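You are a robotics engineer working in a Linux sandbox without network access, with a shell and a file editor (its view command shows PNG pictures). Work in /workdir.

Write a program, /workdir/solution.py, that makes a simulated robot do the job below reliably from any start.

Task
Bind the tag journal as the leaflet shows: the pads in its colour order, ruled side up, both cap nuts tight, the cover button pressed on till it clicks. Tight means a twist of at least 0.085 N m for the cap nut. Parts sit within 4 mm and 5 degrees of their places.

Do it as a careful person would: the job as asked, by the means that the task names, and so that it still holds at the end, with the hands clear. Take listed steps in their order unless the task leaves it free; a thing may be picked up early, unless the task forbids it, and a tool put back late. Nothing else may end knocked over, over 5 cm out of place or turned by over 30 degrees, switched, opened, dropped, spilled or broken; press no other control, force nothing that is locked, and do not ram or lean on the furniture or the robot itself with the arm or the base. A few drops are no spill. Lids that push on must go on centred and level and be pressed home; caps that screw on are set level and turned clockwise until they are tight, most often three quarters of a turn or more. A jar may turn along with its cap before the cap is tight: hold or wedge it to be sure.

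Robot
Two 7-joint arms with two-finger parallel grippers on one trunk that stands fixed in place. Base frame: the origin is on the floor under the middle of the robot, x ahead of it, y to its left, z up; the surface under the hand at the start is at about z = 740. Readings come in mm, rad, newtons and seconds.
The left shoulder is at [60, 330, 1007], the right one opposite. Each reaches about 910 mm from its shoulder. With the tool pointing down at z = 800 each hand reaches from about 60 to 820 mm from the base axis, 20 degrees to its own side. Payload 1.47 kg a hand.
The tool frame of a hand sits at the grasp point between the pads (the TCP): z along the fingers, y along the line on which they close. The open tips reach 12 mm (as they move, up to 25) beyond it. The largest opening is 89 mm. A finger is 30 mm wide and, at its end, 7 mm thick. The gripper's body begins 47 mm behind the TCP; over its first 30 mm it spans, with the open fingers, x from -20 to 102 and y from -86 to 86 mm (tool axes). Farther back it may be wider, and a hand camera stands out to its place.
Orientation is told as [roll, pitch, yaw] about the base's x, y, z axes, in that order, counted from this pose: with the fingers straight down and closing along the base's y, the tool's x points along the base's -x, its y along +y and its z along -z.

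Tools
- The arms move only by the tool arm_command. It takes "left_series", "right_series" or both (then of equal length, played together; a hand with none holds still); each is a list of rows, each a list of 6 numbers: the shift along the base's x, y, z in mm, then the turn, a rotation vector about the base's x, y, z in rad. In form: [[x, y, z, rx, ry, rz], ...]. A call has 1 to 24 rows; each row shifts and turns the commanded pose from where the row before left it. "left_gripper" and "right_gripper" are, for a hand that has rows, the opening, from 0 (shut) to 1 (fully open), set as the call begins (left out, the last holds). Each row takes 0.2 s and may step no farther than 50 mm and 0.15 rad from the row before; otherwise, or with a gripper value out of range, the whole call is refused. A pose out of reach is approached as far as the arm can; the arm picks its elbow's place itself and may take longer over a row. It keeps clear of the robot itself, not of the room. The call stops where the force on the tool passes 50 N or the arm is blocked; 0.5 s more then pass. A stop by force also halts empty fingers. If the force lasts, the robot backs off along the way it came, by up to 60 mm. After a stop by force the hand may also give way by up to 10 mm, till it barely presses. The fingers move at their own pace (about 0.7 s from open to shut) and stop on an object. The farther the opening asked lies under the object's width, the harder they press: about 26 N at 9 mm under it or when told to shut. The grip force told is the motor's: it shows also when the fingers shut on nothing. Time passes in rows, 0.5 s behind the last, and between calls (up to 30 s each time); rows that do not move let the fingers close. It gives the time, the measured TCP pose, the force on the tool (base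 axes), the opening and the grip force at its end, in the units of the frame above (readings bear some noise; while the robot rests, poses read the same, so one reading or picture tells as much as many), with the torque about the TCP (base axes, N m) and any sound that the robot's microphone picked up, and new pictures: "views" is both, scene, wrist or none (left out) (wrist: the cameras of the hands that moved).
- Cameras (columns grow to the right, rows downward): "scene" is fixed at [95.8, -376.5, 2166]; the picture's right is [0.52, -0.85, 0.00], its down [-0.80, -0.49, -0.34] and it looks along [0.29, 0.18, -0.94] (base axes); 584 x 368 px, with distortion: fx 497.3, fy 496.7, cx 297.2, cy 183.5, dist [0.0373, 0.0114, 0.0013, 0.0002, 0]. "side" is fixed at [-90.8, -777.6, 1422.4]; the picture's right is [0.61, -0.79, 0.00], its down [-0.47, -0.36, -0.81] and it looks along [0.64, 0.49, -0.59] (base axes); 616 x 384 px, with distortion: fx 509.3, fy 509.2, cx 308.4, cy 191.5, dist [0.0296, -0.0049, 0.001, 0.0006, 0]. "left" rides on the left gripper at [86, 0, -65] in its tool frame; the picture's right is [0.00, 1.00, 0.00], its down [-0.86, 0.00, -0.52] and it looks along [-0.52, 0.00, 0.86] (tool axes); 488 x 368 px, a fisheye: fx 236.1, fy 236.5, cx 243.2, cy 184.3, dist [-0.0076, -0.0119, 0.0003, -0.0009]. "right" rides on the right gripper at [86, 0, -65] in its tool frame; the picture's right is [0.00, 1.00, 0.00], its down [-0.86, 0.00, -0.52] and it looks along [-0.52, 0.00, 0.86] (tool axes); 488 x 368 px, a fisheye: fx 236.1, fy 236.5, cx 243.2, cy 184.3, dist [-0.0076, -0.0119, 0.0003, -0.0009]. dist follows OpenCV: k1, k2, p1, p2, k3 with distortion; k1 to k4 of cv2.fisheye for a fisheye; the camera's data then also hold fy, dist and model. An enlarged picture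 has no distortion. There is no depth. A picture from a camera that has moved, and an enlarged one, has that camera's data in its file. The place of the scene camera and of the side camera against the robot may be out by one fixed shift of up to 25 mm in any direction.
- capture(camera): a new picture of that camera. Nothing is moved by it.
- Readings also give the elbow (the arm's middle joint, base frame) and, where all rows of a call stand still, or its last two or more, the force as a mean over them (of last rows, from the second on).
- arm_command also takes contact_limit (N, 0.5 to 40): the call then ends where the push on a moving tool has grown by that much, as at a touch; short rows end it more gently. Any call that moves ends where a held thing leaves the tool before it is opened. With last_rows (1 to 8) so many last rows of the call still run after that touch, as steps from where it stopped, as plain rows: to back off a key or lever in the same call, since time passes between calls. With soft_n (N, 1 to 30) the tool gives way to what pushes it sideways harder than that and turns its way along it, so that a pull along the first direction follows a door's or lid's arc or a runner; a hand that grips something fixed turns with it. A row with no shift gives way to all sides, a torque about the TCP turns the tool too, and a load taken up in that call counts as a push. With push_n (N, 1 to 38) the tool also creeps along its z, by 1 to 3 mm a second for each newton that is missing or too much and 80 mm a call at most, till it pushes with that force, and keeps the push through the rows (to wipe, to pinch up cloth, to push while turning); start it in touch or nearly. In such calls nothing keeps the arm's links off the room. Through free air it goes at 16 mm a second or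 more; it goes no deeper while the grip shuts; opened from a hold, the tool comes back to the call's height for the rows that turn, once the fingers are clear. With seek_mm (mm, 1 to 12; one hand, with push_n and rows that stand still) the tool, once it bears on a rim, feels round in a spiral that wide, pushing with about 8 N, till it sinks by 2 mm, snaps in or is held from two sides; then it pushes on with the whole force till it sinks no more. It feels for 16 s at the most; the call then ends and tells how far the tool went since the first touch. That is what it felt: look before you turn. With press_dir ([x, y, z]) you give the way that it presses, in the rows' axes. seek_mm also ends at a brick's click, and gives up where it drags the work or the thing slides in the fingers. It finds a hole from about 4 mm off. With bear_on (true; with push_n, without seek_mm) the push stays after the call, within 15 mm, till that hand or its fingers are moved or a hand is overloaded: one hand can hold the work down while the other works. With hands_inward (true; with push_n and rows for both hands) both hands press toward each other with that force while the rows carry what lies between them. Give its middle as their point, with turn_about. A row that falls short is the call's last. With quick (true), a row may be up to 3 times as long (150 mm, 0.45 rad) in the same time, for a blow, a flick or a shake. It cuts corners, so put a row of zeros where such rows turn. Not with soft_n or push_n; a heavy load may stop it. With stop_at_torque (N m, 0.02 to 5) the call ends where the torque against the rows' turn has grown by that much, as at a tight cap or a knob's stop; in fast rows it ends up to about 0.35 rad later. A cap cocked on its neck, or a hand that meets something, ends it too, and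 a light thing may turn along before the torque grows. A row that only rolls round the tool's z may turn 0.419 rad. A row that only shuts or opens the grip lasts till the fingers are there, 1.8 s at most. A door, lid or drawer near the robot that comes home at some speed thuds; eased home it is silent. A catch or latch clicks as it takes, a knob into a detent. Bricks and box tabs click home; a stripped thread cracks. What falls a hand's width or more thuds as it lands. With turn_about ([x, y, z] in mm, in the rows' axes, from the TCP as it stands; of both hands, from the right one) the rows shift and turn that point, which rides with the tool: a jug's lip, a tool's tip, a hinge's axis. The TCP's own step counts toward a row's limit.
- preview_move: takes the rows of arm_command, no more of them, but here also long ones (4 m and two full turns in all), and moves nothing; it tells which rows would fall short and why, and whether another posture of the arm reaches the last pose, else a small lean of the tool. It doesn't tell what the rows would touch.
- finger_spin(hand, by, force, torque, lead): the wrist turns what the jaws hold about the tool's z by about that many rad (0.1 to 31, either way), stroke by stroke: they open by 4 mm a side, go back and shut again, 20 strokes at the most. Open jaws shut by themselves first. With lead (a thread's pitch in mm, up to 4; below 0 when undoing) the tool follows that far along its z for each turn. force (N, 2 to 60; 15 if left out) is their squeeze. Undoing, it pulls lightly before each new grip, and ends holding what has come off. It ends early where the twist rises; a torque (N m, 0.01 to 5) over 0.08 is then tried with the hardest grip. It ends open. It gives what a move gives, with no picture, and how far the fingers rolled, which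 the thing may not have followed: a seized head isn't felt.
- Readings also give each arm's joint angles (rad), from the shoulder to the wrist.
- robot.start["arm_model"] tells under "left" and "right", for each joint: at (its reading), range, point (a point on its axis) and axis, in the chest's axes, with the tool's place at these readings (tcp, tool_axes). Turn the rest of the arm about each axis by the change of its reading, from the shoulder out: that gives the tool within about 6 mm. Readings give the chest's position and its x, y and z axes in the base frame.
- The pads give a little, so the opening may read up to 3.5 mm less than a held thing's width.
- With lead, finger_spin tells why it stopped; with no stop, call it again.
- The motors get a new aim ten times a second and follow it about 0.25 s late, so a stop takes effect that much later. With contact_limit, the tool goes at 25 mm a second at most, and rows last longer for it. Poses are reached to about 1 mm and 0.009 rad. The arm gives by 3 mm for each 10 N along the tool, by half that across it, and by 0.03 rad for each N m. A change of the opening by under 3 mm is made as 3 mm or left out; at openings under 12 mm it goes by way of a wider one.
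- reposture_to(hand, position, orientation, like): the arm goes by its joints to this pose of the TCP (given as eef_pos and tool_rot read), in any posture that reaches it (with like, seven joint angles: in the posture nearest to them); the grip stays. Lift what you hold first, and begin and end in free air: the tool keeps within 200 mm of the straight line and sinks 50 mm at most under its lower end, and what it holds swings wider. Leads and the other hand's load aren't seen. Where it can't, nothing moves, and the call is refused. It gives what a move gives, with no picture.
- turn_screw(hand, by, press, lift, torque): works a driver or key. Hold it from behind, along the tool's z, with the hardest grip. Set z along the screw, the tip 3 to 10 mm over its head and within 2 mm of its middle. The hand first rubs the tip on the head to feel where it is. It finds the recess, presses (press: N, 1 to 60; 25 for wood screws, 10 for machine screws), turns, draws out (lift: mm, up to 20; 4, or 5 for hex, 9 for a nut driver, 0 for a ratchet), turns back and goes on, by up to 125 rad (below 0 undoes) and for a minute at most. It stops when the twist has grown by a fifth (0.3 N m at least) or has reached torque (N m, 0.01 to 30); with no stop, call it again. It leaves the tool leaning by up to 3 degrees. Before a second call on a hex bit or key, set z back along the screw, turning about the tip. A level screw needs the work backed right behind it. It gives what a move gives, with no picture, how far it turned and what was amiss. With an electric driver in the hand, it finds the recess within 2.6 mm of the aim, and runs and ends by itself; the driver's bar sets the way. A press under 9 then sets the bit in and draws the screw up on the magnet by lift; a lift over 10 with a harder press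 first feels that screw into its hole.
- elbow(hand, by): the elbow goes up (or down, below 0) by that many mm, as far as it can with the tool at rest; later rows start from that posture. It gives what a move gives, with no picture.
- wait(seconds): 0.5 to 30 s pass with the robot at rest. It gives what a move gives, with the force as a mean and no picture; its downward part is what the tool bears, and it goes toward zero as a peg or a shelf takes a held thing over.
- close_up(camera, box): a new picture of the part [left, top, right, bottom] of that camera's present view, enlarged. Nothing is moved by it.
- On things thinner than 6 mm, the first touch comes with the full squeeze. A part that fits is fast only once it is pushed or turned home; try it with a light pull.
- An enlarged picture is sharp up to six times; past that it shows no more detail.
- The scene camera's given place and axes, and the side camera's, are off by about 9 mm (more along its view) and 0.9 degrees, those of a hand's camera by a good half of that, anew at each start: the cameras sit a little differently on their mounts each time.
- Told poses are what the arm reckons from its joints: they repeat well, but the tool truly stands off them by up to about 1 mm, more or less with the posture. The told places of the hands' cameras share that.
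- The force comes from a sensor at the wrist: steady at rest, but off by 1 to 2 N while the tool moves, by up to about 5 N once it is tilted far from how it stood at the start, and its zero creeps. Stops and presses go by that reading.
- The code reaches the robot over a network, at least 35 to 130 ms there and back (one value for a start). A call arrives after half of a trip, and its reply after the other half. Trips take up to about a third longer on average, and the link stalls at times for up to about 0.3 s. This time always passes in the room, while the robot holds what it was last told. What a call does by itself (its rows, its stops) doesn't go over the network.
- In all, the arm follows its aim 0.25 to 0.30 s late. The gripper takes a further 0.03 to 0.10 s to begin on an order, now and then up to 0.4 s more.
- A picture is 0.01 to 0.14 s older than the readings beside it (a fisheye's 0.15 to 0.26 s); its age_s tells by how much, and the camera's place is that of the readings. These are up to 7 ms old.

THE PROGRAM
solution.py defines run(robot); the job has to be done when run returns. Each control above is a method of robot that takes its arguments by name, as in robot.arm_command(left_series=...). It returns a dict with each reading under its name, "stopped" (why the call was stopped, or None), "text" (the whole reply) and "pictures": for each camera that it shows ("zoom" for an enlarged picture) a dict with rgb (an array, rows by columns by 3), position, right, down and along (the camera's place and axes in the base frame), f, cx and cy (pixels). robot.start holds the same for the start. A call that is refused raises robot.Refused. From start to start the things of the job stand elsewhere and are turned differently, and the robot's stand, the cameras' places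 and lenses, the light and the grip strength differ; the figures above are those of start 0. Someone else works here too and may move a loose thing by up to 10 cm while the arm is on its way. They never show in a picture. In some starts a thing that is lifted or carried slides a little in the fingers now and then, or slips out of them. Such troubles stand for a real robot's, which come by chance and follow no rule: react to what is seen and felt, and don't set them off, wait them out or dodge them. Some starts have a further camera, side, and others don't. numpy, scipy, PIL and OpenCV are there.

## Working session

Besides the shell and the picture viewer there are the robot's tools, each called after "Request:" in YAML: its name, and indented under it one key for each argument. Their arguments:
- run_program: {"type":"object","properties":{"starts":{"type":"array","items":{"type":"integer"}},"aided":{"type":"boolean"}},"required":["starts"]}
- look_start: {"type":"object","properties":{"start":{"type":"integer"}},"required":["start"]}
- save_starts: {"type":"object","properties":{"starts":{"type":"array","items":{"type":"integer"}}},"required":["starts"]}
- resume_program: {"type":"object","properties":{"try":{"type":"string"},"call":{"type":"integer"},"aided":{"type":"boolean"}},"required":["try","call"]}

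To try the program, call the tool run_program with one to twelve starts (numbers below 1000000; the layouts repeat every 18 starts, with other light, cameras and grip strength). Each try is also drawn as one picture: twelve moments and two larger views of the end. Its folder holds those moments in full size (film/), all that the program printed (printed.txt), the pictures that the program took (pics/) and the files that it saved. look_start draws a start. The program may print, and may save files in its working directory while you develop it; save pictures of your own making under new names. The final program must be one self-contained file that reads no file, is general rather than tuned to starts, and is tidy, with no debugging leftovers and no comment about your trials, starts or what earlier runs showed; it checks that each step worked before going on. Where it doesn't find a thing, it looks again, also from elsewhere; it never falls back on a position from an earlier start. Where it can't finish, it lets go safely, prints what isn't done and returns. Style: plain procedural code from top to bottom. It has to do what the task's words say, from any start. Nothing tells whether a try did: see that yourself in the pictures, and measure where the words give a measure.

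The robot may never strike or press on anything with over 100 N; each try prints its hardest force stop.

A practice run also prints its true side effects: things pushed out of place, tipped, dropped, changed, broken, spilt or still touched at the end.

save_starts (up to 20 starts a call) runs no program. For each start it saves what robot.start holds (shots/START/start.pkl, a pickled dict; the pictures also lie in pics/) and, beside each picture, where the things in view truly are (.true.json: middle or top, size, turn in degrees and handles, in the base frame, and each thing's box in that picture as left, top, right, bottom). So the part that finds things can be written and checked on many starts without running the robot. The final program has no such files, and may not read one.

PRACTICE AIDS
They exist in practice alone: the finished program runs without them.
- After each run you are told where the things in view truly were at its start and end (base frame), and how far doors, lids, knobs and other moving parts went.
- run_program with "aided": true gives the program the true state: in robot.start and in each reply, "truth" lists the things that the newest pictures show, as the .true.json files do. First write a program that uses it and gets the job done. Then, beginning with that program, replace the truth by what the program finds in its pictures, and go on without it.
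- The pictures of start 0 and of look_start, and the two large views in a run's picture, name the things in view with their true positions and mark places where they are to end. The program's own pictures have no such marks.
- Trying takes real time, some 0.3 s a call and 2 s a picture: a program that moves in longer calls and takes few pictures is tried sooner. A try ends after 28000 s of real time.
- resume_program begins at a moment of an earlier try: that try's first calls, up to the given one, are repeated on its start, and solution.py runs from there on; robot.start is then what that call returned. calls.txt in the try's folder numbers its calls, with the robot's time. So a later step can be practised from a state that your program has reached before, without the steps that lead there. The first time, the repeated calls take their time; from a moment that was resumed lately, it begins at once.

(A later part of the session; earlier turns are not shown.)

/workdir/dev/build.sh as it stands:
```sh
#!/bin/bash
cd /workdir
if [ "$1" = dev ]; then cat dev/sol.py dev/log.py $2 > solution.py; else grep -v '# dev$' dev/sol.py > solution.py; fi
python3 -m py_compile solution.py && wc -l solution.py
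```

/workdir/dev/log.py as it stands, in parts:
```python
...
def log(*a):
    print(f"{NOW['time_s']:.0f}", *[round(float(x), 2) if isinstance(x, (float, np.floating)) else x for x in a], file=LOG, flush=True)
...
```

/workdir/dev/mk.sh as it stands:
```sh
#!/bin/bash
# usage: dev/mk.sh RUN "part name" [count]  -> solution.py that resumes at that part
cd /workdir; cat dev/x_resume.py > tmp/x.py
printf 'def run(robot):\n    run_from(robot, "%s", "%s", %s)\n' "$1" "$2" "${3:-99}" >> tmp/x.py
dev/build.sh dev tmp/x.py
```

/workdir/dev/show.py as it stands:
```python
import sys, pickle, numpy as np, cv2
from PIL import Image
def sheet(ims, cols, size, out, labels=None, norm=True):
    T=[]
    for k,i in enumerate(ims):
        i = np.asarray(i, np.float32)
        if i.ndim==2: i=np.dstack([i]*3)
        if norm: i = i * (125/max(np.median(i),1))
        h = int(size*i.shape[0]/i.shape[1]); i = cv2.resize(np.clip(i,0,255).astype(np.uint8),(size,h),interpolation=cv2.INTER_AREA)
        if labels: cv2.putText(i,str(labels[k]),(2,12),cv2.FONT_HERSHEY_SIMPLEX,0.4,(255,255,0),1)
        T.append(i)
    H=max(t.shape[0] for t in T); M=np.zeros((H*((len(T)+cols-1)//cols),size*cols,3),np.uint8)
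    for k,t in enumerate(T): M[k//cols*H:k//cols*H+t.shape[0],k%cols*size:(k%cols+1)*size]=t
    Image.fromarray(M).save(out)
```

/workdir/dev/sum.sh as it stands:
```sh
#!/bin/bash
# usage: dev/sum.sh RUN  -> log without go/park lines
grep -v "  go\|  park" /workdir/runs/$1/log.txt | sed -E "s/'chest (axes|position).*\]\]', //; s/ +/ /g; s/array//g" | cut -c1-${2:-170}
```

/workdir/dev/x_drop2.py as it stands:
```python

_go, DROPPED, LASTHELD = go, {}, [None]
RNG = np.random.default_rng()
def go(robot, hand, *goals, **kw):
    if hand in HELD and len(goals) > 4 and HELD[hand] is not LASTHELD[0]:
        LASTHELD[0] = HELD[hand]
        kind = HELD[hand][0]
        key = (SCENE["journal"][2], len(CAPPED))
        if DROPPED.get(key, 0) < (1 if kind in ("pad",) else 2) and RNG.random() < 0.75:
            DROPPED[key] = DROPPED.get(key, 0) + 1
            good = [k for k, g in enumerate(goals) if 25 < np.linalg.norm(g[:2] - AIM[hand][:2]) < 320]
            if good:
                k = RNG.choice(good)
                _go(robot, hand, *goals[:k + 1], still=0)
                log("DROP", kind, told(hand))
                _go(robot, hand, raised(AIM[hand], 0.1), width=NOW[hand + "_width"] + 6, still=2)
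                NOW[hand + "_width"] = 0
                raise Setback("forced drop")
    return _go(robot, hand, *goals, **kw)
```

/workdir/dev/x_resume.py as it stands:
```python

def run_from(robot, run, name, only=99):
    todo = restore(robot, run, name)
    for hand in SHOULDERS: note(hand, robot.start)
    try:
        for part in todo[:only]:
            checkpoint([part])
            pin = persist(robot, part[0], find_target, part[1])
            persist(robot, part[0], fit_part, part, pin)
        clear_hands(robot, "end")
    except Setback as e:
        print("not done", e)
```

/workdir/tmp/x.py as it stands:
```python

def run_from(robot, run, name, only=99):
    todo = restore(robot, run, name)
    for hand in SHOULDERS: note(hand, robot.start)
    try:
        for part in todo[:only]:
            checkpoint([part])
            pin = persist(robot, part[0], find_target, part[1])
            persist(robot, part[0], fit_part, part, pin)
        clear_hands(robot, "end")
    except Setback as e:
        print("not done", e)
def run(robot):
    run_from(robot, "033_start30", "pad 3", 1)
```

Request:
resume_program:
  try: "runs/033_start30"
  call: 131

```text
start 30: the program ran to its end; ended at 290 s after 31 calls; force stops 0; side effects: none; picture: runs/034_start30/film.png
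truly, at the start (base frame, mm): paper pad middle [496.0, 114.0, 757.0], turned -102.0 degrees; paper pad middle [478.0, -438.0, 757.0], turned -75.0 degrees; paper pad middle [467.0, -60.0, 757.0], turned -100.0 degrees; paper pad middle [512.0, 200.0, 757.0], turned -102.0 degrees; paper pad middle [525.0, -608.0, 757.0], turned -75.0 degrees; paper pad middle [457.0, -353.0, 757.0], turned -74.0 degrees; paper pad middle [479.0, 27.0, 757.0], turned -102.0 degrees; cover board middle [501.0, -523.0, 758.0], turned -75.0 degrees; binding strip middle [641.0, 20.0, 756.0], turned -81.0 degrees; cap nut middle [615.0, -42.0, 747.0], turned 95.0 degrees; cap nut middle [750.0, -361.0, 747.0], turned -62.0 degrees; cover button middle [686.0, -288.0, 746.0], turned -71.0 degrees; paper rest middle [486.0, 71.0, 747.0], turned -101.0 degrees; back board middle [565.0, -200.0, 783.0], turned -90.0 degrees; fittings board middle [647.0, -15.0, 747.0], turned -81.0 degrees; paper rest middle [487.0, -481.0, 747.0], turned -75.0 degrees
truly, at the end (base frame, mm): paper pad middle [566.0, -199.0, 759.0], turned -90.0 degrees; paper pad middle [566.0, -198.0, 765.0], turned -90.0 degrees; paper pad middle [565.0, -199.0, 771.0], turned -90.0 degrees; paper pad middle [512.0, 200.0, 757.0], turned -102.0 degrees; paper pad middle [525.0, -608.0, 757.0], turned -75.0 degrees; paper pad middle [457.0, -353.0, 757.0], turned -74.0 degrees; paper pad middle [479.0, 27.0, 757.0], turned -102.0 degrees; cover board middle [501.0, -523.0, 758.0], turned -75.0 degrees; binding strip middle [641.0, 20.0, 756.0], turned -81.0 degrees; cap nut middle [615.0, -42.0, 747.0], turned 95.0 degrees; cap nut middle [750.0, -361.0, 747.0], turned -62.0 degrees; cover button middle [686.0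, -288.0, 746.0], turned -71.0 degrees; paper rest middle [487.0, -482.0, 747.0], turned -75.0 degrees; fittings board middle [697.0, -500.0, 743.0], turned -90.0 degrees
```

```bash
cd /workdir && dev/sum.sh 034_start30 150 | grep -v "facing\|pin post\|journal\|blob\|line up" | sed 's/\. /  /g; s/ -0\b/ 0/g; s/  */ /g' | head -30; dev/mk.sh 033_start30 "pad 4" 1
```

```text
242 PART pad 3
257 inspect pad 3 [468.67 -63.66 756 ] [([ 448.67, -111.66, 756 , 0.16])]
260 inspect pad 3 [ 448.67 -111.66 756 ] [([ 448.67, -111.66, 756 , 0.16])]
260 measure pad [ 447.37 -112.39 754.13 0.13 0.01 0.26] [1.]
260 grasp pad 0.08 right [ 450.03 -117.27 771.27 0.13 0.01 0.26] True
267 pick pad right [ 450.03 -117.27 771.27 0.13 0.01 0.26] 0.77 55.9
272 in hand pad [ -2.65 1.06 -18.83 0 0 0.02] [ 0.71 0.88 0.76 0 0 0.02] [0.81]
280 lower 0.85 True
287 inspect pad 3 [ 566.42 -198.83 776 ] [([ 562.42, -198.83, 776 , 0 ])]
287 measure pad [ 565.51 -198.64 772.84 0 0 0.01] [0.97]
287 seated pad [-0.91 0.18 -1.16 0 0 0.01]
1198 solution.py
```

Request:
resume_program:
  try: "runs/033_start30"
  call: 395

```text
start 30: the program ran to its end; ended at 893 s after 47 calls; force stops 0; side effects: none; picture: runs/035_start30/film.png
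truly, at the start (base frame, mm): paper pad middle [496.0, 114.0, 757.0], turned -102.0 degrees; paper pad middle [478.0, -438.0, 757.0], turned -75.0 degrees; paper pad middle [467.0, -60.0, 757.0], turned -100.0 degrees; paper pad middle [512.0, 200.0, 757.0], turned -102.0 degrees; paper pad middle [525.0, -608.0, 757.0], turned -75.0 degrees; paper pad middle [457.0, -353.0, 757.0], turned -74.0 degrees; paper pad middle [479.0, 27.0, 757.0], turned -102.0 degrees; cover board middle [501.0, -523.0, 758.0], turned -75.0 degrees; binding strip middle [641.0, 20.0, 756.0], turned -81.0 degrees; cap nut middle [615.0, -42.0, 747.0], turned 95.0 degrees; cap nut middle [750.0, -361.0, 747.0], turned -62.0 degrees; cover button middle [686.0, -288.0, 746.0], turned -71.0 degrees; paper rest middle [486.0, 71.0, 747.0], turned -101.0 degrees; back board middle [565.0, -200.0, 783.0], turned -90.0 degrees; fittings board middle [647.0, -15.0, 747.0], turned -81.0 degrees; paper rest middle [487.0, -481.0, 747.0], turned -75.0 degrees
truly, at the end (base frame, mm): paper pad middle [566.0, -199.0, 759.0], turned -90.0 degrees; paper pad middle [566.0, -198.0, 765.0], turned -90.0 degrees; paper pad middle [566.0, -199.0, 771.0], turned -90.0 degrees; paper pad middle [566.0, -199.0, 777.0], turned -90.0 degrees; paper pad middle [525.0, -608.0, 757.0], turned -75.0 degrees; paper pad middle [457.0, -353.0, 757.0], turned -74.0 degrees; paper pad middle [487.0, 38.0, 757.0], turned -99.0 degrees; cover board middle [501.0, -523.0, 758.0], turned -75.0 degrees; binding strip middle [641.0, 20.0, 756.0], turned -81.0 degrees; cap nut middle [615.0, -42.0, 747.0], turned 95.0 degrees; cap nut middle [750.0, -361.0, 747.0], turned -62.0 degrees; cover button middle [686.0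, -288.0, 746.0], turned -71.0 degrees; paper rest middle [487.0, -482.0, 747.0], turned -75.0 degrees; fittings board middle [697.0, -500.0, 743.0], turned -90.0 degrees
```

```bash
cd /workdir; dev/build.sh dev dev/x_drop2.py
```

```text
1203 solution.py
```

Request:
run_program:
  starts: [0,1,2,3,4,5,6,7]
  aided: true

```text
start 0: the program ran to its end; ended at 1453 s after 831 calls; force stops 0; side effects: none; picture: runs/036_start0/film.png
truly, at the start (base frame, mm): paper pad middle [437.0, 167.0, 757.0], turned -89.0 degrees; paper pad middle [467.0, -392.0, 757.0], turned -92.0 degrees; paper pad middle [449.0, -9.0, 757.0], turned -86.0 degrees; paper pad middle [434.0, 255.0, 757.0], turned -89.0 degrees; paper pad middle [460.0, -567.0, 757.0], turned -92.0 degrees; paper pad middle [472.0, -304.0, 757.0], turned -91.0 degrees; paper pad middle [441.0, 79.0, 757.0], turned -89.0 degrees; cover board middle [463.0, -480.0, 758.0], turned -92.0 degrees; binding strip middle [753.0, 178.0, 756.0], turned -126.0 degrees; cap nut middle [676.0, -216.0, 747.0], turned -22.0 degrees; cap nut middle [710.0, -657.0, 747.0], turned 145.0 degrees; cover button middle [747.0, -202.0, 746.0], turned -111.0 degrees; paper rest middle [438.0, 123.0, 747.0], turned -88.0 degrees; back board middle [565.0, -150.0, 783.0], turned -90.0 degrees; fittings board middle [732.0, 149.0, 747.0], turned -126.0 degrees; paper rest middle [462.0, -435.0, 747.0], turned -92.0 degrees
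truly, at the end (base frame, mm): paper pad middle [338.0, -534.0, 754.0], turned -134.0 degrees; paper pad middle [337.0, -535.0, 760.0], turned -134.0 degrees; paper pad middle [336.0, -536.0, 766.0], turned -134.0 degrees; paper pad middle [334.0, -539.0, 771.0], turned -132.0 degrees; paper pad middle [332.0, -540.0, 777.0], turned -132.0 degrees; paper pad middle [330.0, -542.0, 782.0], turned -131.0 degrees; paper pad middle [329.0, -543.0, 788.0], turned -131.0 degrees; cover board middle [327.0, -544.0, 795.0], turned -131.0 degrees; binding strip middle [374.0, -586.0, 798.0], turned 46.0 degrees; cap nut middle [400.0, -120.0, 747.0], turned -104.0 degrees; cap nut middle [792.0, -156.0, 747.0], turned -51.0 degrees; cover button middle [747.0, -202.0, 746.0], turned -111.0 degrees; back board middle [333.0, -539.0, 778.0], turned -133.0 degrees; paper rest middle [464.0, -435.0, 747.0], turned -92.0 degrees; fittings board middle [697.0, -450.0, 743.0], turned -90.0 degrees
pad 1: forced drop
pad 2: forced drop
pad 3: forced drop
pad 4: forced drop
pad 5: forced drop
pad 5: the fingers did not close on it
pad 5: stopped in row 6 (right hand): the held thing left the tool
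pad 6: forced drop
pad 7: stopped in row 10 (right hand): the held thing left the tool
cover: forced drop
cover: forced drop
strip: forced drop
strip: the fingers did not close on it
strip: the fingers did not close on it
strip: stopped in row 9 (right hand): the held thing left the tool
strip: forced drop
first cap nut: the fingers lost it
first cap nut: forced drop
first cap nut: forced drop
first cap nut: the post is not seen
first cap nut: the post is not seen
first cap nut: the post is not seen
first cap nut: the post is not seen
first cap nut: the post is not seen
first cap nut: the post is not seen
first cap nut: the post is not seen
first cap nut: stopped in row 5 (right hand): the held thing left the tool
first cap nut: the post is not seen
Not done: first cap nut, second cap nut, button

start 1: the program ran to its end; ended at 499 s after 275 calls; force stops 0; side effects: none; picture: runs/036_start1/film.png
truly, at the start (base frame, mm): paper pad middle [486.0, 195.0, 757.0], turned -74.0 degrees; paper pad middle [577.0, -328.0, 757.0], turned -87.0 degrees; paper pad middle [543.0, 29.0, 757.0], turned -71.0 degrees; paper pad middle [460.0, 279.0, 757.0], turned -74.0 degrees; paper pad middle [585.0, -503.0, 757.0], turned -87.0 degrees; paper pad middle [575.0, -240.0, 757.0], turned -86.0 degrees; paper pad middle [513.0, 111.0, 757.0], turned -74.0 degrees; cover board middle [580.0, -416.0, 758.0], turned -87.0 degrees; binding strip middle [715.0, 280.0, 756.0], turned -86.0 degrees; cap nut middle [677.0, -13.0, 747.0], turned 15.0 degrees; cap nut middle [388.0, -411.0, 747.0], turned 78.0 degrees; cover button middle [682.0, -187.0, 746.0], turned 13.0 degrees; paper rest middle [498.0, 153.0, 747.0], turned -73.0 degrees; back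 board middle [565.0, -100.0, 783.0], turned -90.0 degrees; fittings board middle [717.0, 245.0, 747.0], turned -86.0 degrees; paper rest middle [575.0, -372.0, 747.0], turned -87.0 degrees
truly, at the end (base frame, mm): paper pad middle [566.0, -100.0, 759.0], turned -90.0 degrees; paper pad middle [433.0, -254.0, 757.0], turned -63.0 degrees; paper pad middle [543.0, 29.0, 757.0], turned -71.0 degrees; paper pad middle [460.0, 279.0, 757.0], turned -74.0 degrees; paper pad middle [555.0, -489.0, 757.0], turned -65.0 degrees; paper pad middle [417.0, -198.0, 756.0], turned -63.0 degrees; paper pad middle [513.0, 111.0, 757.0], turned -71.0 degrees; cover board middle [517.0, -409.0, 758.0], turned -65.0 degrees; binding strip middle [715.0, 280.0, 756.0], turned -86.0 degrees; cap nut middle [677.0, -13.0, 747.0], turned 15.0 degrees; cap nut middle [388.0, -411.0, 747.0], turned 78.0 degrees; cover button middle [682.0, -187.0, 746.0], turned 13.0 degrees; paper rest middle [496.0, -371.0, 747.0], turned -65.0 degrees; fittings board middle [697.0, -400.0, 743.0], turned -90.0 degrees
pad 1: forced drop
pad 1: stopped in row 9 (right hand): the held thing left the tool
pad 2: stopped in row 4 (right hand): the held thing left the tool
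pad 2: the fingers did not close on it
pad 2: the fingers did not close on it
pad 2: the fingers did not close on it
pad 2: the fingers did not close on it
pad 2: the fingers did not close on it
pad 2: the fingers did not close on it
pad 2: the fingers did not close on it
pad 2: the fingers did not close on it
pad 2: the fingers did not close on it
pad 2: the fingers did not close on it
pad 2: the fingers did not close on it
Not done: pad 2, pad 3, pad 4, pad 5, pad 6, pad 7, cover, strip, first cap nut, second cap nut, button

start 2: the program ran to its end; ended at 2477 s after 1678 calls; force stops 0; side effects: none; picture: runs/036_start2/film.png
truly, at the start (base frame, mm): paper pad middle [521.0, 2.0, 757.0], turned -83.0 degrees; paper pad middle [516.0, -517.0, 757.0], turned -75.0 degrees; paper pad middle [551.0, -172.0, 757.0], turned -80.0 degrees; paper pad middle [508.0, 89.0, 757.0], turned -83.0 degrees; paper pad middle [563.0, -687.0, 757.0], turned -75.0 degrees; paper pad middle [495.0, -432.0, 757.0], turned -73.0 degrees; paper pad middle [534.0, -85.0, 757.0], turned -83.0 degrees; cover board middle [539.0, -602.0, 758.0], turned -75.0 degrees; binding strip middle [667.0, 38.0, 756.0], turned -75.0 degrees; cap nut middle [759.0, -255.0, 747.0], turned -98.0 degrees; cap nut middle [807.0, -626.0, 747.0], turned -116.0 degrees; cover button middle [713.0, -418.0, 746.0], turned 145.0 degrees; back board middle [615.0, -300.0, 783.0], turned -90.0 degrees; paper rest middle [526.0, -42.0, 747.0], turned -81.0 degrees; paper rest middle [525.0, -560.0, 747.0], turned -75.0 degrees; fittings board middle [676.0, 4.0, 747.0], turned -75.0 degrees
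truly, at the end (base frame, mm): paper pad middle [616.0, -299.0, 759.0], turned -91.0 degrees; paper pad middle [616.0, -299.0, 765.0], turned -91.0 degrees; paper pad middle [616.0, -299.0, 771.0], turned -91.0 degrees; paper pad middle [616.0, -299.0, 777.0], turned -91.0 degrees; paper pad middle [616.0, -299.0, 783.0], turned -91.0 degrees; paper pad middle [616.0, -298.0, 789.0], turned -92.0 degrees; paper pad middle [616.0, -298.0, 795.0], turned -92.0 degrees; cover board middle [615.0, -298.0, 802.0], turned -92.0 degrees; binding strip middle [677.0, -300.0, 804.0], turned -92.0 degrees; cap nut middle [677.0, -282.0, 814.0], turned -58.0 degrees; cap nut middle [687.0, -581.0, 747.0], turned -94.0 degrees; cover button middle [713.0, -418.0, 746.0], turned 145.0 degrees; paper rest middle [525.0, -560.0, 747.0], turned -75.0 degrees; upright middle [610.0, 823.0, 840.0], turned -90.0 degrees; back board middle [615.0, -300.0, 783.0], turned -90.0 degrees
pad 2: stopped in row 4 (right hand): the held thing left the tool
pad 3: forced drop
pad 3: stopped in row 2 (right hand): the held thing left the tool
pad 4: forced drop
pad 5: forced drop
pad 6: stopped in row 5 (right hand): the held thing left the tool
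pad 7: stopped in row 4 (right hand): the held thing left the tool
cover: forced drop
cover: forced drop
strip: forced drop
first cap nut: forced drop
first cap nut: forced drop
first cap nut: it is not down on the strip
second cap nut: forced drop
second cap nut: it is not found
second cap nut: it is not found
second cap nut: it is not found
second cap nut: it is not found
second cap nut: it is not found
second cap nut: it is not found
second cap nut: it is not found
second cap nut: it is not found
second cap nut: it is not found
second cap nut: it is not found
second cap nut: it is not found
Not done: second cap nut, button

start 3: the program ran to its end; ended at 1068 s after 455 calls; force stops 0; side effects: none; picture: runs/036_start3/film.png
truly, at the start (base frame, mm): paper pad middle [457.0, 99.0, 757.0], turned -73.0 degrees; paper pad middle [504.0, -418.0, 757.0], turned -83.0 degrees; paper pad middle [516.0, -67.0, 757.0], turned -71.0 degrees; paper pad middle [430.0, 182.0, 757.0], turned -73.0 degrees; paper pad middle [524.0, -593.0, 757.0], turned -83.0 degrees; paper pad middle [496.0, -330.0, 757.0], turned -82.0 degrees; paper pad middle [485.0, 15.0, 757.0], turned -73.0 degrees; cover board middle [513.0, -505.0, 758.0], turned -83.0 degrees; binding strip middle [665.0, 31.0, 756.0], turned -80.0 degrees; cap nut middle [717.0, -122.0, 747.0], turned 1.0 degrees; cap nut middle [701.0, -306.0, 747.0], turned 178.0 degrees; cover button middle [729.0, -261.0, 746.0], turned 125.0 degrees; back board middle [565.0, -200.0, 783.0], turned -90.0 degrees; paper rest middle [470.0, 56.0, 747.0], turned -72.0 degrees; paper rest middle [505.0, -462.0, 747.0], turned -83.0 degrees; fittings board middle [672.0, -4.0, 747.0], turned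 -80.0 degrees
truly, at the end (base frame, mm): paper pad middle [566.0, -200.0, 759.0], turned -91.0 degrees; paper pad middle [566.0, -200.0, 765.0], turned -91.0 degrees; paper pad middle [566.0, -200.0, 771.0], turned -91.0 degrees; paper pad middle [566.0, -200.0, 777.0], turned -90.0 degrees; paper pad middle [566.0, -200.0, 783.0], turned -90.0 degrees; paper pad middle [566.0, -200.0, 789.0], turned -91.0 degrees; paper pad middle [566.0, -200.0, 795.0], turned -91.0 degrees; cover board middle [566.0, -197.0, 802.0], turned -92.0 degrees; binding strip middle [627.0, -200.0, 804.0], turned -91.0 degrees; cap nut middle [627.0, -218.0, 814.0], turned -49.0 degrees; cap nut middle [628.0, -182.0, 814.0], turned -146.0 degrees; cover button middle [531.0, -196.0, 808.0], turned 68.0 degrees; paper rest middle [505.0, -462.0, 747.0], turned -83.0 degrees; fittings board middle [697.0, -500.0, 743.0], turned -90.0 degrees
pad 3: forced drop
pad 7: forced drop
cover: forced drop
cover: forced drop
strip: forced drop
first cap nut: forced drop
first cap nut: forced drop
button: forced drop
The journal is bound.

start 4: the program ran to its end; ended at 1111 s after 499 calls; force stops 0; side effects: none; picture: runs/036_start4/film.png
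truly, at the start (base frame, mm): paper pad middle [434.0, 86.0, 757.0], turned -91.0 degrees; paper pad middle [531.0, -419.0, 757.0], turned -89.0 degrees; paper pad middle [438.0, -90.0, 757.0], turned -89.0 degrees; paper pad middle [434.0, 174.0, 757.0], turned -91.0 degrees; paper pad middle [533.0, -595.0, 757.0], turned -89.0 degrees; paper pad middle [532.0, -331.0, 757.0], turned -88.0 degrees; paper pad middle [434.0, -2.0, 757.0], turned -91.0 degrees; cover board middle [531.0, -507.0, 758.0], turned -89.0 degrees; binding strip middle [598.0, 190.0, 756.0], turned -75.0 degrees; cap nut middle [726.0, -51.0, 747.0], turned -33.0 degrees; cap nut middle [681.0, -376.0, 747.0], turned 147.0 degrees; cover button middle [768.0, -533.0, 746.0], turned -59.0 degrees; back board middle [565.0, -200.0, 783.0], turned -90.0 degrees; paper rest middle [432.0, 42.0, 747.0], turned -90.0 degrees; fittings board middle [608.0, 156.0, 747.0], turned -75.0 degrees; paper rest middle [528.0, -463.0, 747.0], turned -89.0 degrees
truly, at the end (base frame, mm): paper pad middle [566.0, -200.0, 759.0], turned -90.0 degrees; paper pad middle [566.0, -200.0, 765.0], turned -90.0 degrees; paper pad middle [567.0, -200.0, 771.0], turned -91.0 degrees; paper pad middle [566.0, -200.0, 777.0], turned -90.0 degrees; paper pad middle [566.0, -200.0, 783.0], turned -91.0 degrees; paper pad middle [567.0, -200.0, 789.0], turned -91.0 degrees; paper pad middle [567.0, -200.0, 795.0], turned -91.0 degrees; cover board middle [566.0, -200.0, 802.0], turned -91.0 degrees; binding strip middle [627.0, -200.0, 804.0], turned -91.0 degrees; cap nut middle [628.0, -182.0, 814.0], turned -124.0 degrees; cap nut middle [627.0, -218.0, 814.0], turned 128.0 degrees; cover button middle [531.0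, -200.0, 808.0], turned -35.0 degrees; paper rest middle [528.0, -463.0, 747.0], turned -89.0 degrees; fittings board middle [697.0, -500.0, 743.0], turned -90.0 degrees
pad 3: forced drop
pad 4: forced drop
pad 5: forced drop
pad 6: forced drop
pad 7: forced drop
cover: forced drop
cover: forced drop
strip: forced drop
strip: forced drop
first cap nut: forced drop
button: forced drop
button: forced drop
The journal is bound.

start 5: the program ran to its end; ended at 2658 s after 1078 calls; force stops 0; side effects: none; picture: runs/036_start5/film.png
truly, at the start (base frame, mm): paper pad middle [470.0, 62.0, 757.0], turned -74.0 degrees; paper pad middle [612.0, -496.0, 757.0], turned -102.0 degrees; paper pad middle [525.0, -106.0, 757.0], turned -72.0 degrees; paper pad middle [445.0, 146.0, 757.0], turned -74.0 degrees; paper pad middle [574.0, -668.0, 757.0], turned -102.0 degrees; paper pad middle [633.0, -411.0, 757.0], turned -101.0 degrees; paper pad middle [496.0, -23.0, 757.0], turned -74.0 degrees; cover board middle [593.0, -582.0, 758.0], turned -102.0 degrees; binding strip middle [699.0, 100.0, 756.0], turned -68.0 degrees; cap nut middle [803.0, -51.0, 747.0], turned -53.0 degrees; cap nut middle [765.0, -445.0, 747.0], turned -149.0 degrees; cover button middle [760.0, -272.0, 746.0], turned 49.0 degrees; paper rest middle [481.0, 19.0, 747.0], turned -73.0 degrees; back board middle [615.0, -250.0, 783.0], turned -90.0 degrees; fittings board middle [712.0, 68.0, 747.0], turned -68.0 degrees
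truly, at the end (base frame, mm): paper pad middle [616.0, -250.0, 759.0], turned -90.0 degrees; paper pad middle [616.0, -250.0, 765.0], turned -90.0 degrees; paper pad middle [616.0, -250.0, 771.0], turned -90.0 degrees; paper pad middle [616.0, -250.0, 777.0], turned -90.0 degrees; paper pad middle [616.0, -250.0, 783.0], turned -89.0 degrees; paper pad middle [616.0, -250.0, 789.0], turned -89.0 degrees; paper pad middle [616.0, -247.0, 795.0], turned -92.0 degrees; cover board middle [615.0, -247.0, 802.0], turned -93.0 degrees; binding strip middle [677.0, -248.0, 804.0], turned -90.0 degrees; cap nut middle [677.0, -231.0, 814.0], turned -160.0 degrees; cap nut middle [677.0, -267.0, 814.0], turned 148.0 degrees; cover button middle [456.0, -200.0, 746.0], turned -167.0 degrees; paper rest middle [602.0, -536.0, 747.0], turned -103.0 degrees
pad 1: stopped in row 6 (right hand): the held thing left the tool
pad 3: forced drop
pad 3: the fingers did not close on it
pad 4: forced drop
pad 6: forced drop
pad 7: forced drop
cover: forced drop
cover: forced drop
strip: forced drop
strip: the fingers did not close on it
strip: forced drop
strip: the fingers did not close on it
strip: the fingers did not close on it
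first cap nut: forced drop
first cap nut: forced drop
second cap nut: forced drop
second cap nut: it does not get tight
second cap nut: forced drop
button: forced drop
button: forced drop
button: stopped in row 4 (right hand): the held thing left the tool
button: stopped in row 4 (right hand): the held thing left the tool
button: it does not click
button: it does not click
button: it does not click
button: it does not click
button: it does not click
button: it does not click
button: it does not click
button: it does not click
Not done: button

start 6: the program ran to its end; ended at 1396 s after 619 calls; force stops 0; side effects: none; picture: runs/036_start6/film.png
truly, at the start (base frame, mm): paper pad middle [518.0, 132.0, 757.0], turned -66.0 degrees; paper pad middle [510.0, -423.0, 757.0], turned -82.0 degrees; paper pad middle [596.0, -26.0, 757.0], turned -64.0 degrees; paper pad middle [481.0, 212.0, 757.0], turned -66.0 degrees; paper pad middle [534.0, -597.0, 757.0], turned -82.0 degrees; paper pad middle [500.0, -336.0, 757.0], turned -81.0 degrees; paper pad middle [555.0, 52.0, 757.0], turned -66.0 degrees; cover board middle [521.0, -510.0, 758.0], turned -82.0 degrees; binding strip middle [734.0, 80.0, 756.0], turned -64.0 degrees; cap nut middle [733.0, -263.0, 747.0], turned 43.0 degrees; cover button middle [792.0, -244.0, 746.0], turned -138.0 degrees; back board middle [615.0, -200.0, 783.0], turned -90.0 degrees; paper rest middle [535.0, 92.0, 747.0], turned -65.0 degrees; fittings board middle [749.0, 48.0, 747.0], turned -64.0 degrees; paper rest middle [512.0, -467.0, 747.0], turned -82.0 degrees
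truly, at the end (base frame, mm): paper pad middle [616.0, -200.0, 759.0], turned -90.0 degrees; paper pad middle [616.0, -200.0, 765.0], turned -91.0 degrees; paper pad middle [616.0, -200.0, 771.0], turned -91.0 degrees; paper pad middle [616.0, -200.0, 777.0], turned -91.0 degrees; paper pad middle [617.0, -200.0, 783.0], turned -91.0 degrees; paper pad middle [616.0, -200.0, 789.0], turned -91.0 degrees; paper pad middle [617.0, -200.0, 795.0], turned -91.0 degrees; cover board middle [616.0, -202.0, 802.0], turned -88.0 degrees; binding strip middle [677.0, -201.0, 804.0], turned 92.0 degrees; cap nut middle [677.0, -218.0, 814.0], turned 56.0 degrees; cap nut middle [678.0, -182.0, 814.0], turned 35.0 degrees; cover button middle [581.0, -203.0, 808.0], turned -38.0 degrees; paper rest middle [512.0, -467.0, 747.0], turned -82.0 degrees
pad 1: forced drop
pad 2: stopped in row 7 (right hand): the held thing left the tool
pad 2: stopped in row 12 (right hand): the held thing left the tool
pad 3: forced drop
pad 3: stopped in row 12 (right hand): the held thing left the tool
pad 4: forced drop
pad 5: forced drop
pad 7: forced drop
cover: stopped in row 12 (right hand): the held thing left the tool
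cover: forced drop
strip: forced drop
strip: the fingers did not close on it
strip: forced drop
first cap nut: forced drop
second cap nut: forced drop
second cap nut: forced drop
button: forced drop
The journal is bound.

start 7: the program ran to its end; ended at 1285 s after 572 calls; force stops 0; side effects: none; picture: runs/036_start7/film.png
truly, at the start (base frame, mm): paper pad middle [493.0, 117.0, 757.0], turned -101.0 degrees; paper pad middle [492.0, -409.0, 757.0], turned -112.0 degrees; paper pad middle [467.0, -58.0, 757.0], turned -98.0 degrees; paper pad middle [507.0, 203.0, 757.0], turned -101.0 degrees; paper pad middle [425.0, -572.0, 757.0], turned -112.0 degrees; paper pad middle [528.0, -329.0, 757.0], turned -111.0 degrees; paper pad middle [478.0, 30.0, 757.0], turned -101.0 degrees; cover board middle [458.0, -491.0, 758.0], turned -112.0 degrees; binding strip middle [635.0, 40.0, 756.0], turned -61.0 degrees; cap nut middle [687.0, -197.0, 747.0], turned -116.0 degrees; cap nut middle [702.0, -99.0, 747.0], turned -156.0 degrees; cover button middle [668.0, -622.0, 750.0], turned -80.0 degrees; paper rest middle [484.0, 74.0, 747.0], turned -100.0 degrees; back board middle [565.0, -200.0, 783.0], turned -90.0 degrees; paper rest middle [472.0, -449.0, 747.0], turned -112.0 degrees
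truly, at the end (base frame, mm): paper pad middle [566.0, -199.0, 759.0], turned -91.0 degrees; paper pad middle [566.0, -199.0, 765.0], turned -91.0 degrees; paper pad middle [567.0, -199.0, 771.0], turned -90.0 degrees; paper pad middle [567.0, -199.0, 777.0], turned -90.0 degrees; paper pad middle [567.0, -199.0, 783.0], turned -90.0 degrees; paper pad middle [567.0, -199.0, 789.0], turned -91.0 degrees; paper pad middle [567.0, -199.0, 795.0], turned -91.0 degrees; cover board middle [566.0, -201.0, 802.0], turned -89.0 degrees; binding strip middle [628.0, -200.0, 804.0], turned -89.0 degrees; cap nut middle [628.0, -182.0, 814.0], turned -120.0 degrees; cap nut middle [628.0, -218.0, 814.0], turned -169.0 degrees; cover button middle [531.0, -202.0, 808.0], turned -122.0 degrees; paper rest middle [473.0, -449.0, 747.0], turned -113.0 degrees; fittings board middle [680.0, -543.0, 743.0], turned -79.0 degrees
pad 1: forced drop
pad 2: forced drop
pad 4: forced drop
pad 6: forced drop
pad 7: forced drop
cover: forced drop
cover: forced drop
first cap nut: forced drop
first cap nut: forced drop
second cap nut: forced drop
second cap nut: forced drop
button: forced drop
button: the fingers did not close on it
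button: forced drop
button: the fingers did not close on it
button: the fingers did not close on it
The journal is bound.
```

```bash
cd /workdir; cat > dev/s.sh <<'E'
#!/bin/bash
# usage: dev/s.sh RUN t0 t1 [width] -> short log in a time window
/workdir/dev/sum.sh $1 200 | awk -v a=$2 -v b=$3 '$1>=a && $1<=b' | grep -v "facing\|pin post\|journal\|blob\|line up\|ends" | sed 's/\. /  /g; s/ -0\b/ 0/g; s/\([0-9][0-9]\)\.[0-9]*/\1/g; s/[][(),]/ /g; s/  */ /g' | cut -c1-${4:-120}
E
cat > dev/g.sh <<'E'
#!/bin/bash
# usage: dev/g.sh RUN t0 t1 -> log with moves in a time window
awk -v a=$2 -v b=$3 '$1>=a && $1<=b' /workdir/runs/$1/log.txt | grep -v "facing\|pin post\|journal\|blob\|ends" | sed -E 's/(go (right|left) \[[^]]*\]) \[[^]]*\]/\1/; s/(park (right|left)).*/\1/; s/None//; s/stopped in row [0-9]+ \((right|left) hand\): the force on the tool changed.*was asked[^[]*/TOUCH/' | sed 's/\. /  /g; s/ -0\b/ 0/g; s/[][(),]/ /g; s/  */ /g' | cut -c1-${4:-140}
E
chmod +x dev/s.sh dev/g.sh; grep -n "PART pad 2" runs/036_start1/log.txt; dev/s.sh 036_start1 215 330; python3 dev/kept.py 036_start1 215 500 "d['tag']=='wide'"
```

```text
110:194 PART pad 2
218 inspect pad 2 538 -271 756 558 -303 756 0.1 
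220 inspect pad 2 558 -303 756 558 -303 756 0.1 
220 measure pad 559 -302 758 0.1 0 0.01 0.97 
220 grasp pad 0.0 right 562 -302 774 0.1 0 0.01 True
225 pick pad right 562 -302 774 0.1 0 0.01 4.76 68
236 draw 559 -302 782 0.05 0 0 -79 -8.28 0 481 -311 784 0.05 0 0 None
238 SETBACK pad 2 the fingers did not close on it
244 inspect pad 2 559 -302 756 503 -302 756 0.31 
246 inspect pad 2 503 -302 756 503 -302 756 0.31 
246 measure pad 504 -301 758 0.32 0.01 0 0.94 
246 grasp pad 0.03 right 507 -300 774 0.32 0.01 0 True
251 pick pad right 507 -300 774 0.32 0.01 0 5.0 68
263 draw 504 -301 782 0.06 0 0 -42 -14 0 462 -315 784 0.06 0 0 None
264 SETBACK pad 2 the fingers did not close on it
270 inspect pad 2 504 -301 756 484 -305 756 0.42 
272 inspect pad 2 484 -305 756 484 -305 756 0.42 
272 measure pad 482 -307 758 0.41 0 0 0.96 
272 grasp pad 0.04 right 486 -306 774 0.41 0 0 True
277 pick pad right 486 -306 774 0.41 0 0 4.74 68
289 draw 482 -307 783 0.05 0 0 -16 -7.13 0 469 -313 784 0.06 0 0 None
290 SETBACK pad 2 the fingers did not close on it
296 inspect pad 2 482 -307 756 478 -311 756 0.42 
296 measure pad 477 -310 758 0.43 0 0 0.96 
296 grasp pad 2.04 right 499 -300 774 0.43 0 0 False
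302 pick pad right 499 -300 774 0.43 0 0 4.22 68
314 draw 477 -310 783 0.05 0 0 -16 -7.51 0 463 -317 784 0.05 0 0 None
315 SETBACK pad 2 the fingers did not close on it
321 inspect pad 2 477 -310 756 473 -314 756 0.47 
321 measure pad 472 -313 758 0.45 0 0 0.97 
321 grasp pad 0.04 right 475 -312 775 0.45 0 0 True
326 pick pad right 475 -312 775 0.45 0 0 4.0 68
```

View /workdir/tmp/m.png

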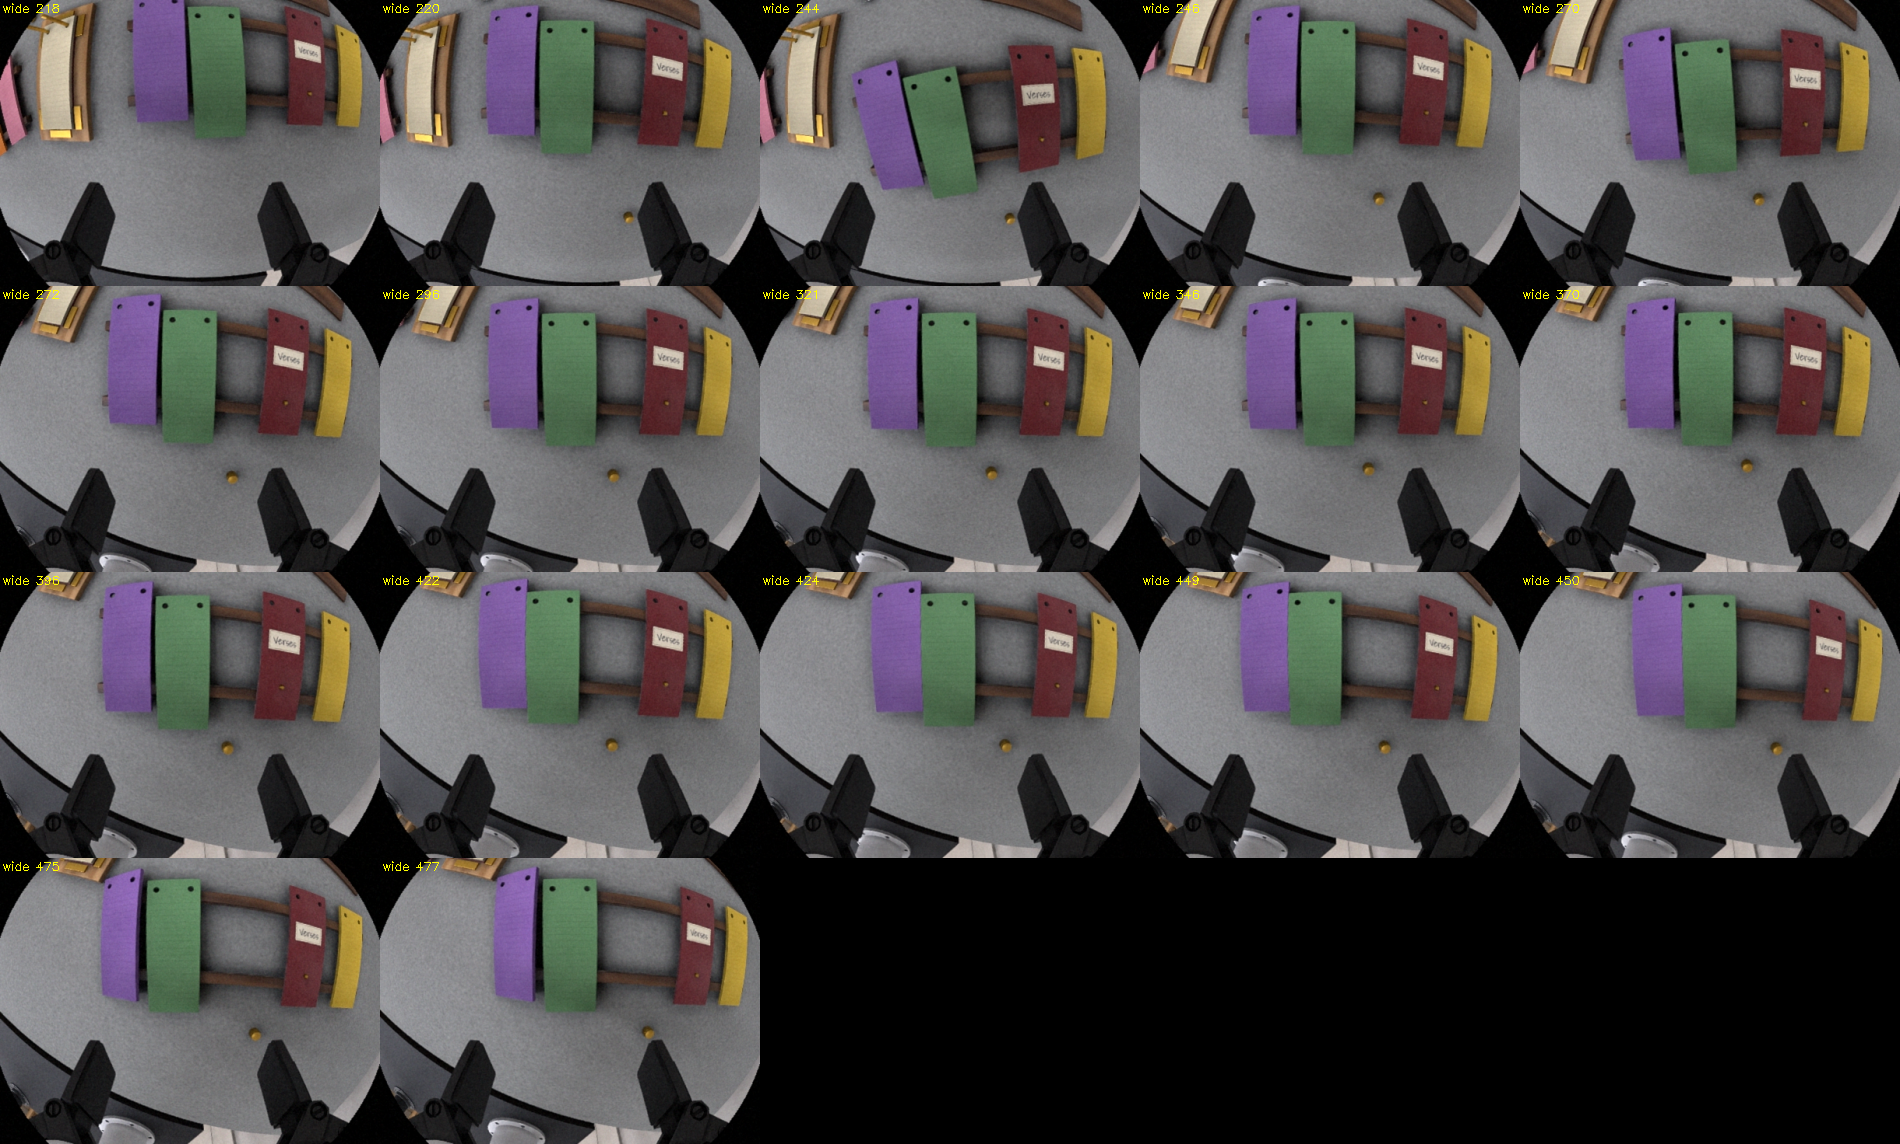

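```bash
cd /workdir && t=$(grep "PART first" runs/036_start0/log.txt | cut -d' ' -f1); echo $t; dev/s.sh 036_start0 $t 1100 | head -50
```

```text
860
860 measure strip 628 -149 805 0.04 0.02 0.02 0.83 0.82 0.83 0.83 0.82 0.86 
860 seated strip -0.11 0.47 -1.03 0.04 0 0.02 
860 PART first cap nut
869 square 566 -148 780 0 0 0 566 -148 781 0 0 0 57 -1.0 0.4 2.5 
881 inspect first cap nut 710 -658 748 710 -657 748 0 
884 stance nut 0.0 0.09 710 -657 755 0 0 0 
884 measure nut 710 -657 753 0 0 0 1. 
884 grasp nut 2.61 right 710 -657 773 0.52 0.3 0 False
891 pick nut right 710 -657 773 0.52 0.3 0 0.13 14
898 aside right 620 -280 768 1.4 0.3 0 4.14
911 inspect first cap nut 620 -280 748 620 -279 748 0 676 -215 748 0 
914 stance nut 0.01 0.09 620 -279 755 0 0 0 
914 measure nut 620 -279 753 0 0 0 1. 
914 grasp nut 0.01 right 620 -279 769 0 0 0 True
921 pick nut right 620 -279 769 0 0 0 0.28 13
924 in hand nut 0.65 0.01 -16 0 0.01 0 -0.34 0.46 0.37 0 0.01 0 0.92 
927 lower 0.38 True
974 spin 0.1 626 -131 836 -2.58 0.01 0.01 0.0 'fingers rolled: 12' 'strokes: 5' 
991 spin 0.1 628 -131 832 0.55 0.01 0 24 'fingers rolled: 0.0' 'strokes: 0' 'stopped: the grip shut on nothing' 
991 SETBACK first cap nut the fingers lost it
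1000 inspect first cap nut 628 -130 815 677 -216 748 0 523 -152 815 0 
1003 inspect first cap nut 677 -216 748 676 -215 748 0 
1007 stance nut 0.01 0.03 676 -215 754 0 0 0 
1007 measure nut 676 -215 752 0 0 0 0.85 0.85 0.85 0.85 
1007 grasp nut 0.07 right 676 -215 769 0.52 0 0 True
1015 pick nut right 676 -215 769 0.52 0 0 0.47 14
1018 in hand nut 0.57 0.02 -16 0 0 0 0.19 0.23 0.76 0 0 0 0.97 
1020 lower -4.96 False
1022 DROP nut 544 -133 879 0 0.01 0 
1024 SETBACK first cap nut forced drop
1031 inspect first cap nut 544 -133 815 441 -141 748 0 
1034 inspect first cap nut 441 -141 748 442 -140 748 0 
1037 stance nut 0.01 0.1 442 -140 755 0 0 0 
1037 measure nut 443 -140 753 0 0 0 0.8 0.79 0.81 0.79 
1037 grasp nut 0.02 right 443 -140 769 0.26 0 0 True
1045 pick nut right 443 -140 769 0.26 0 0 0.03 14
1046 DROP nut 469 -138 858 0.22 0.01 0 
1048 SETBACK first cap nut forced drop
1056 inspect first cap nut 469 -138 748 377 -142 748 0 
1059 inspect first cap nut 377 -142 748 378 -141 748 0 
1062 stance lying nut 0.24 0.1 378 -141 748 0.01 0 0 
1062 grasp lying nut 1.05 right 388 -141 767 0.01 0 0 False
1070 pick lying nut right 388 -141 767 0.01 0 0 0.08 14
1077 aside right 360 -160 764 0.7 1.1 0 2.37
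1092 inspect first cap nut 369 -167 748 367 -165 748 0 
1095 stance nut 0.01 0.17 367 -166 755 0 0 0 
1095 measure nut 367 -166 753 0 0 0 0.88 
1095 grasp nut 0.0 right 367 -166 769 0.52 0 0 True
```

```bash
cd /workdir && dev/g.sh 036_start0 915 1024 150; python3 dev/kept.py 036_start0 900 1035 "d['tag'] in ('wide',) or 920<d['t']<925 or 1016<d['t']<1019"
```

```text
916 go right 620.5 -279.1 819.3 0 0 0 26.5 -0.2 0.2 0.1 
919 go right 620.8 -279 769.7 0 0 0 26.5 -0.5 0.2 0.3 
921 go right 620.8 -279 769.7 0 0.01 0.01 13.5 -0.4 0.3 0.4 
921 pick nut right 620.41 -279.37 769.42 0 0 0 0.28 13.5
924 go right 629 -130.1 859.6 0 0 0 13.5 -0.4 0.3 0.7 
924 in hand nut 0.65 0.01 -16.92 0 0.01 0 -0.34 0.46 0.37 0 0.01 0 0.92 
925 go right 629.1 -130.6 849.9 0 0 0 13.5 -0.3 0.2 0.7 
925 line up 0.02 0.06 8.98 0 0 0. 
927 go right 629.1 -131.2 841.3 0 0 0 13.5 -1.0 -1.0 -3.1 TOUCH 
927 lower 0.38 True
928 go right 629.2 -130.7 843.2 0 0 0 22.0 -0.2 0.2 0.5 
929 go right 627.8 -130.3 837.6 0 0 0 22.0 -0.3 0.5 0.5 
974 spin 0.1 626.8 -131.8 836.9 -2.58 0.01 0.01 0.0 'chest axes: 1.0 0.0 0.0 0.0 1.0 0.0 0.0 0.0 1.0 ' 'fingers rolled: 12.008' 'strokes: 5' 
975 go right 628.2 -130.6 835.8 -2.58 0 0 22.5 -0.4 0.0 0.3 
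991 spin 0.1 628.9 -131.1 832.2 0.55 0.01 0 24.1 'fingers rolled: 0.0' 'strokes: 0' 'stopped: the grip shut on nothing' 
991 SETBACK first cap nut the fingers lost it
992 go right 629.1 -131.1 935.8 0.56 0.01 0.01 4.8 -0.3 0.7 -3.7 
995 park right
1000 go right 567.8 -154.9 899.8 0.33 0.25 0.01 88.8 0.0 0.1 0.0 'heard: thud thud' 
1000 inspect first cap nut 628.48 -130.48 815 array 677.48 -216.48 748 0 array 523.48 -152.48 815 0 
1003 go right 637.9 -268.1 833.6 0.88 0.25 0 88.8 0.0 0.2 0.0 
1003 inspect first cap nut 677.48 -216.48 748 array 676.48 -215.48 748 0 
1007 go right 589.2 -183 834.1 0.18 0.25 0 88.8 0.0 0.0 0.1 
1007 stance nut 0.01 0.03 676.1 -215.79 754.59 0 0 0 
1007 measure nut 676.25 -215.78 752.69 0 0 0 0.85 0.85 0.85 0.85 
1007 grasp nut 0.07 right 676.25 -215.78 769.27 0.52 0 0 True
1010 go right 675.8 -215.9 818.5 0.52 0 0 25.5 -0.2 0.0 0.5 
1013 go right 675.8 -215.8 768.8 0.52 0 0 25.5 -0.4 0.4 0.3 
1015 go right 675.8 -215.8 768.7 0.52 0 0 14.0 -0.4 0.3 0.2 
1015 pick nut right 676.25 -215.78 769.27 0.52 0 0 0.47 14.0
1018 go right 627.5 -130.9 859.2 0 0 0 14.0 -0.2 0.3 0.5 
1018 in hand nut 0.57 0.02 -16.46 0 0 0 0.19 0.23 0.76 0 0 0 0.97 
1019 go right 628 -130.7 849.2 0 0 0 14.0 -0.2 0.4 0.8 
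1019 line up 0.17 0.28 8.74 -0 0 0. 
1020 go right 628.1 -130.7 835.5 0 0 0 14.0 -0.4 0.4 0.7 
1020 lower -4.96 False
1022 go right 544.9 -133.4 879.2 0 0.01 0 14.0 0.0 0.2 0.7 
1022 DROP nut 544.9 -133.4 879.2 0 0.01 0 
1024 go right 544.9 -133.3 879.5 0.01 0.01 0 20.0 -0.4 0.5 0.5 'heard: thud' 
1024 SETBACK first cap nut forced drop
```

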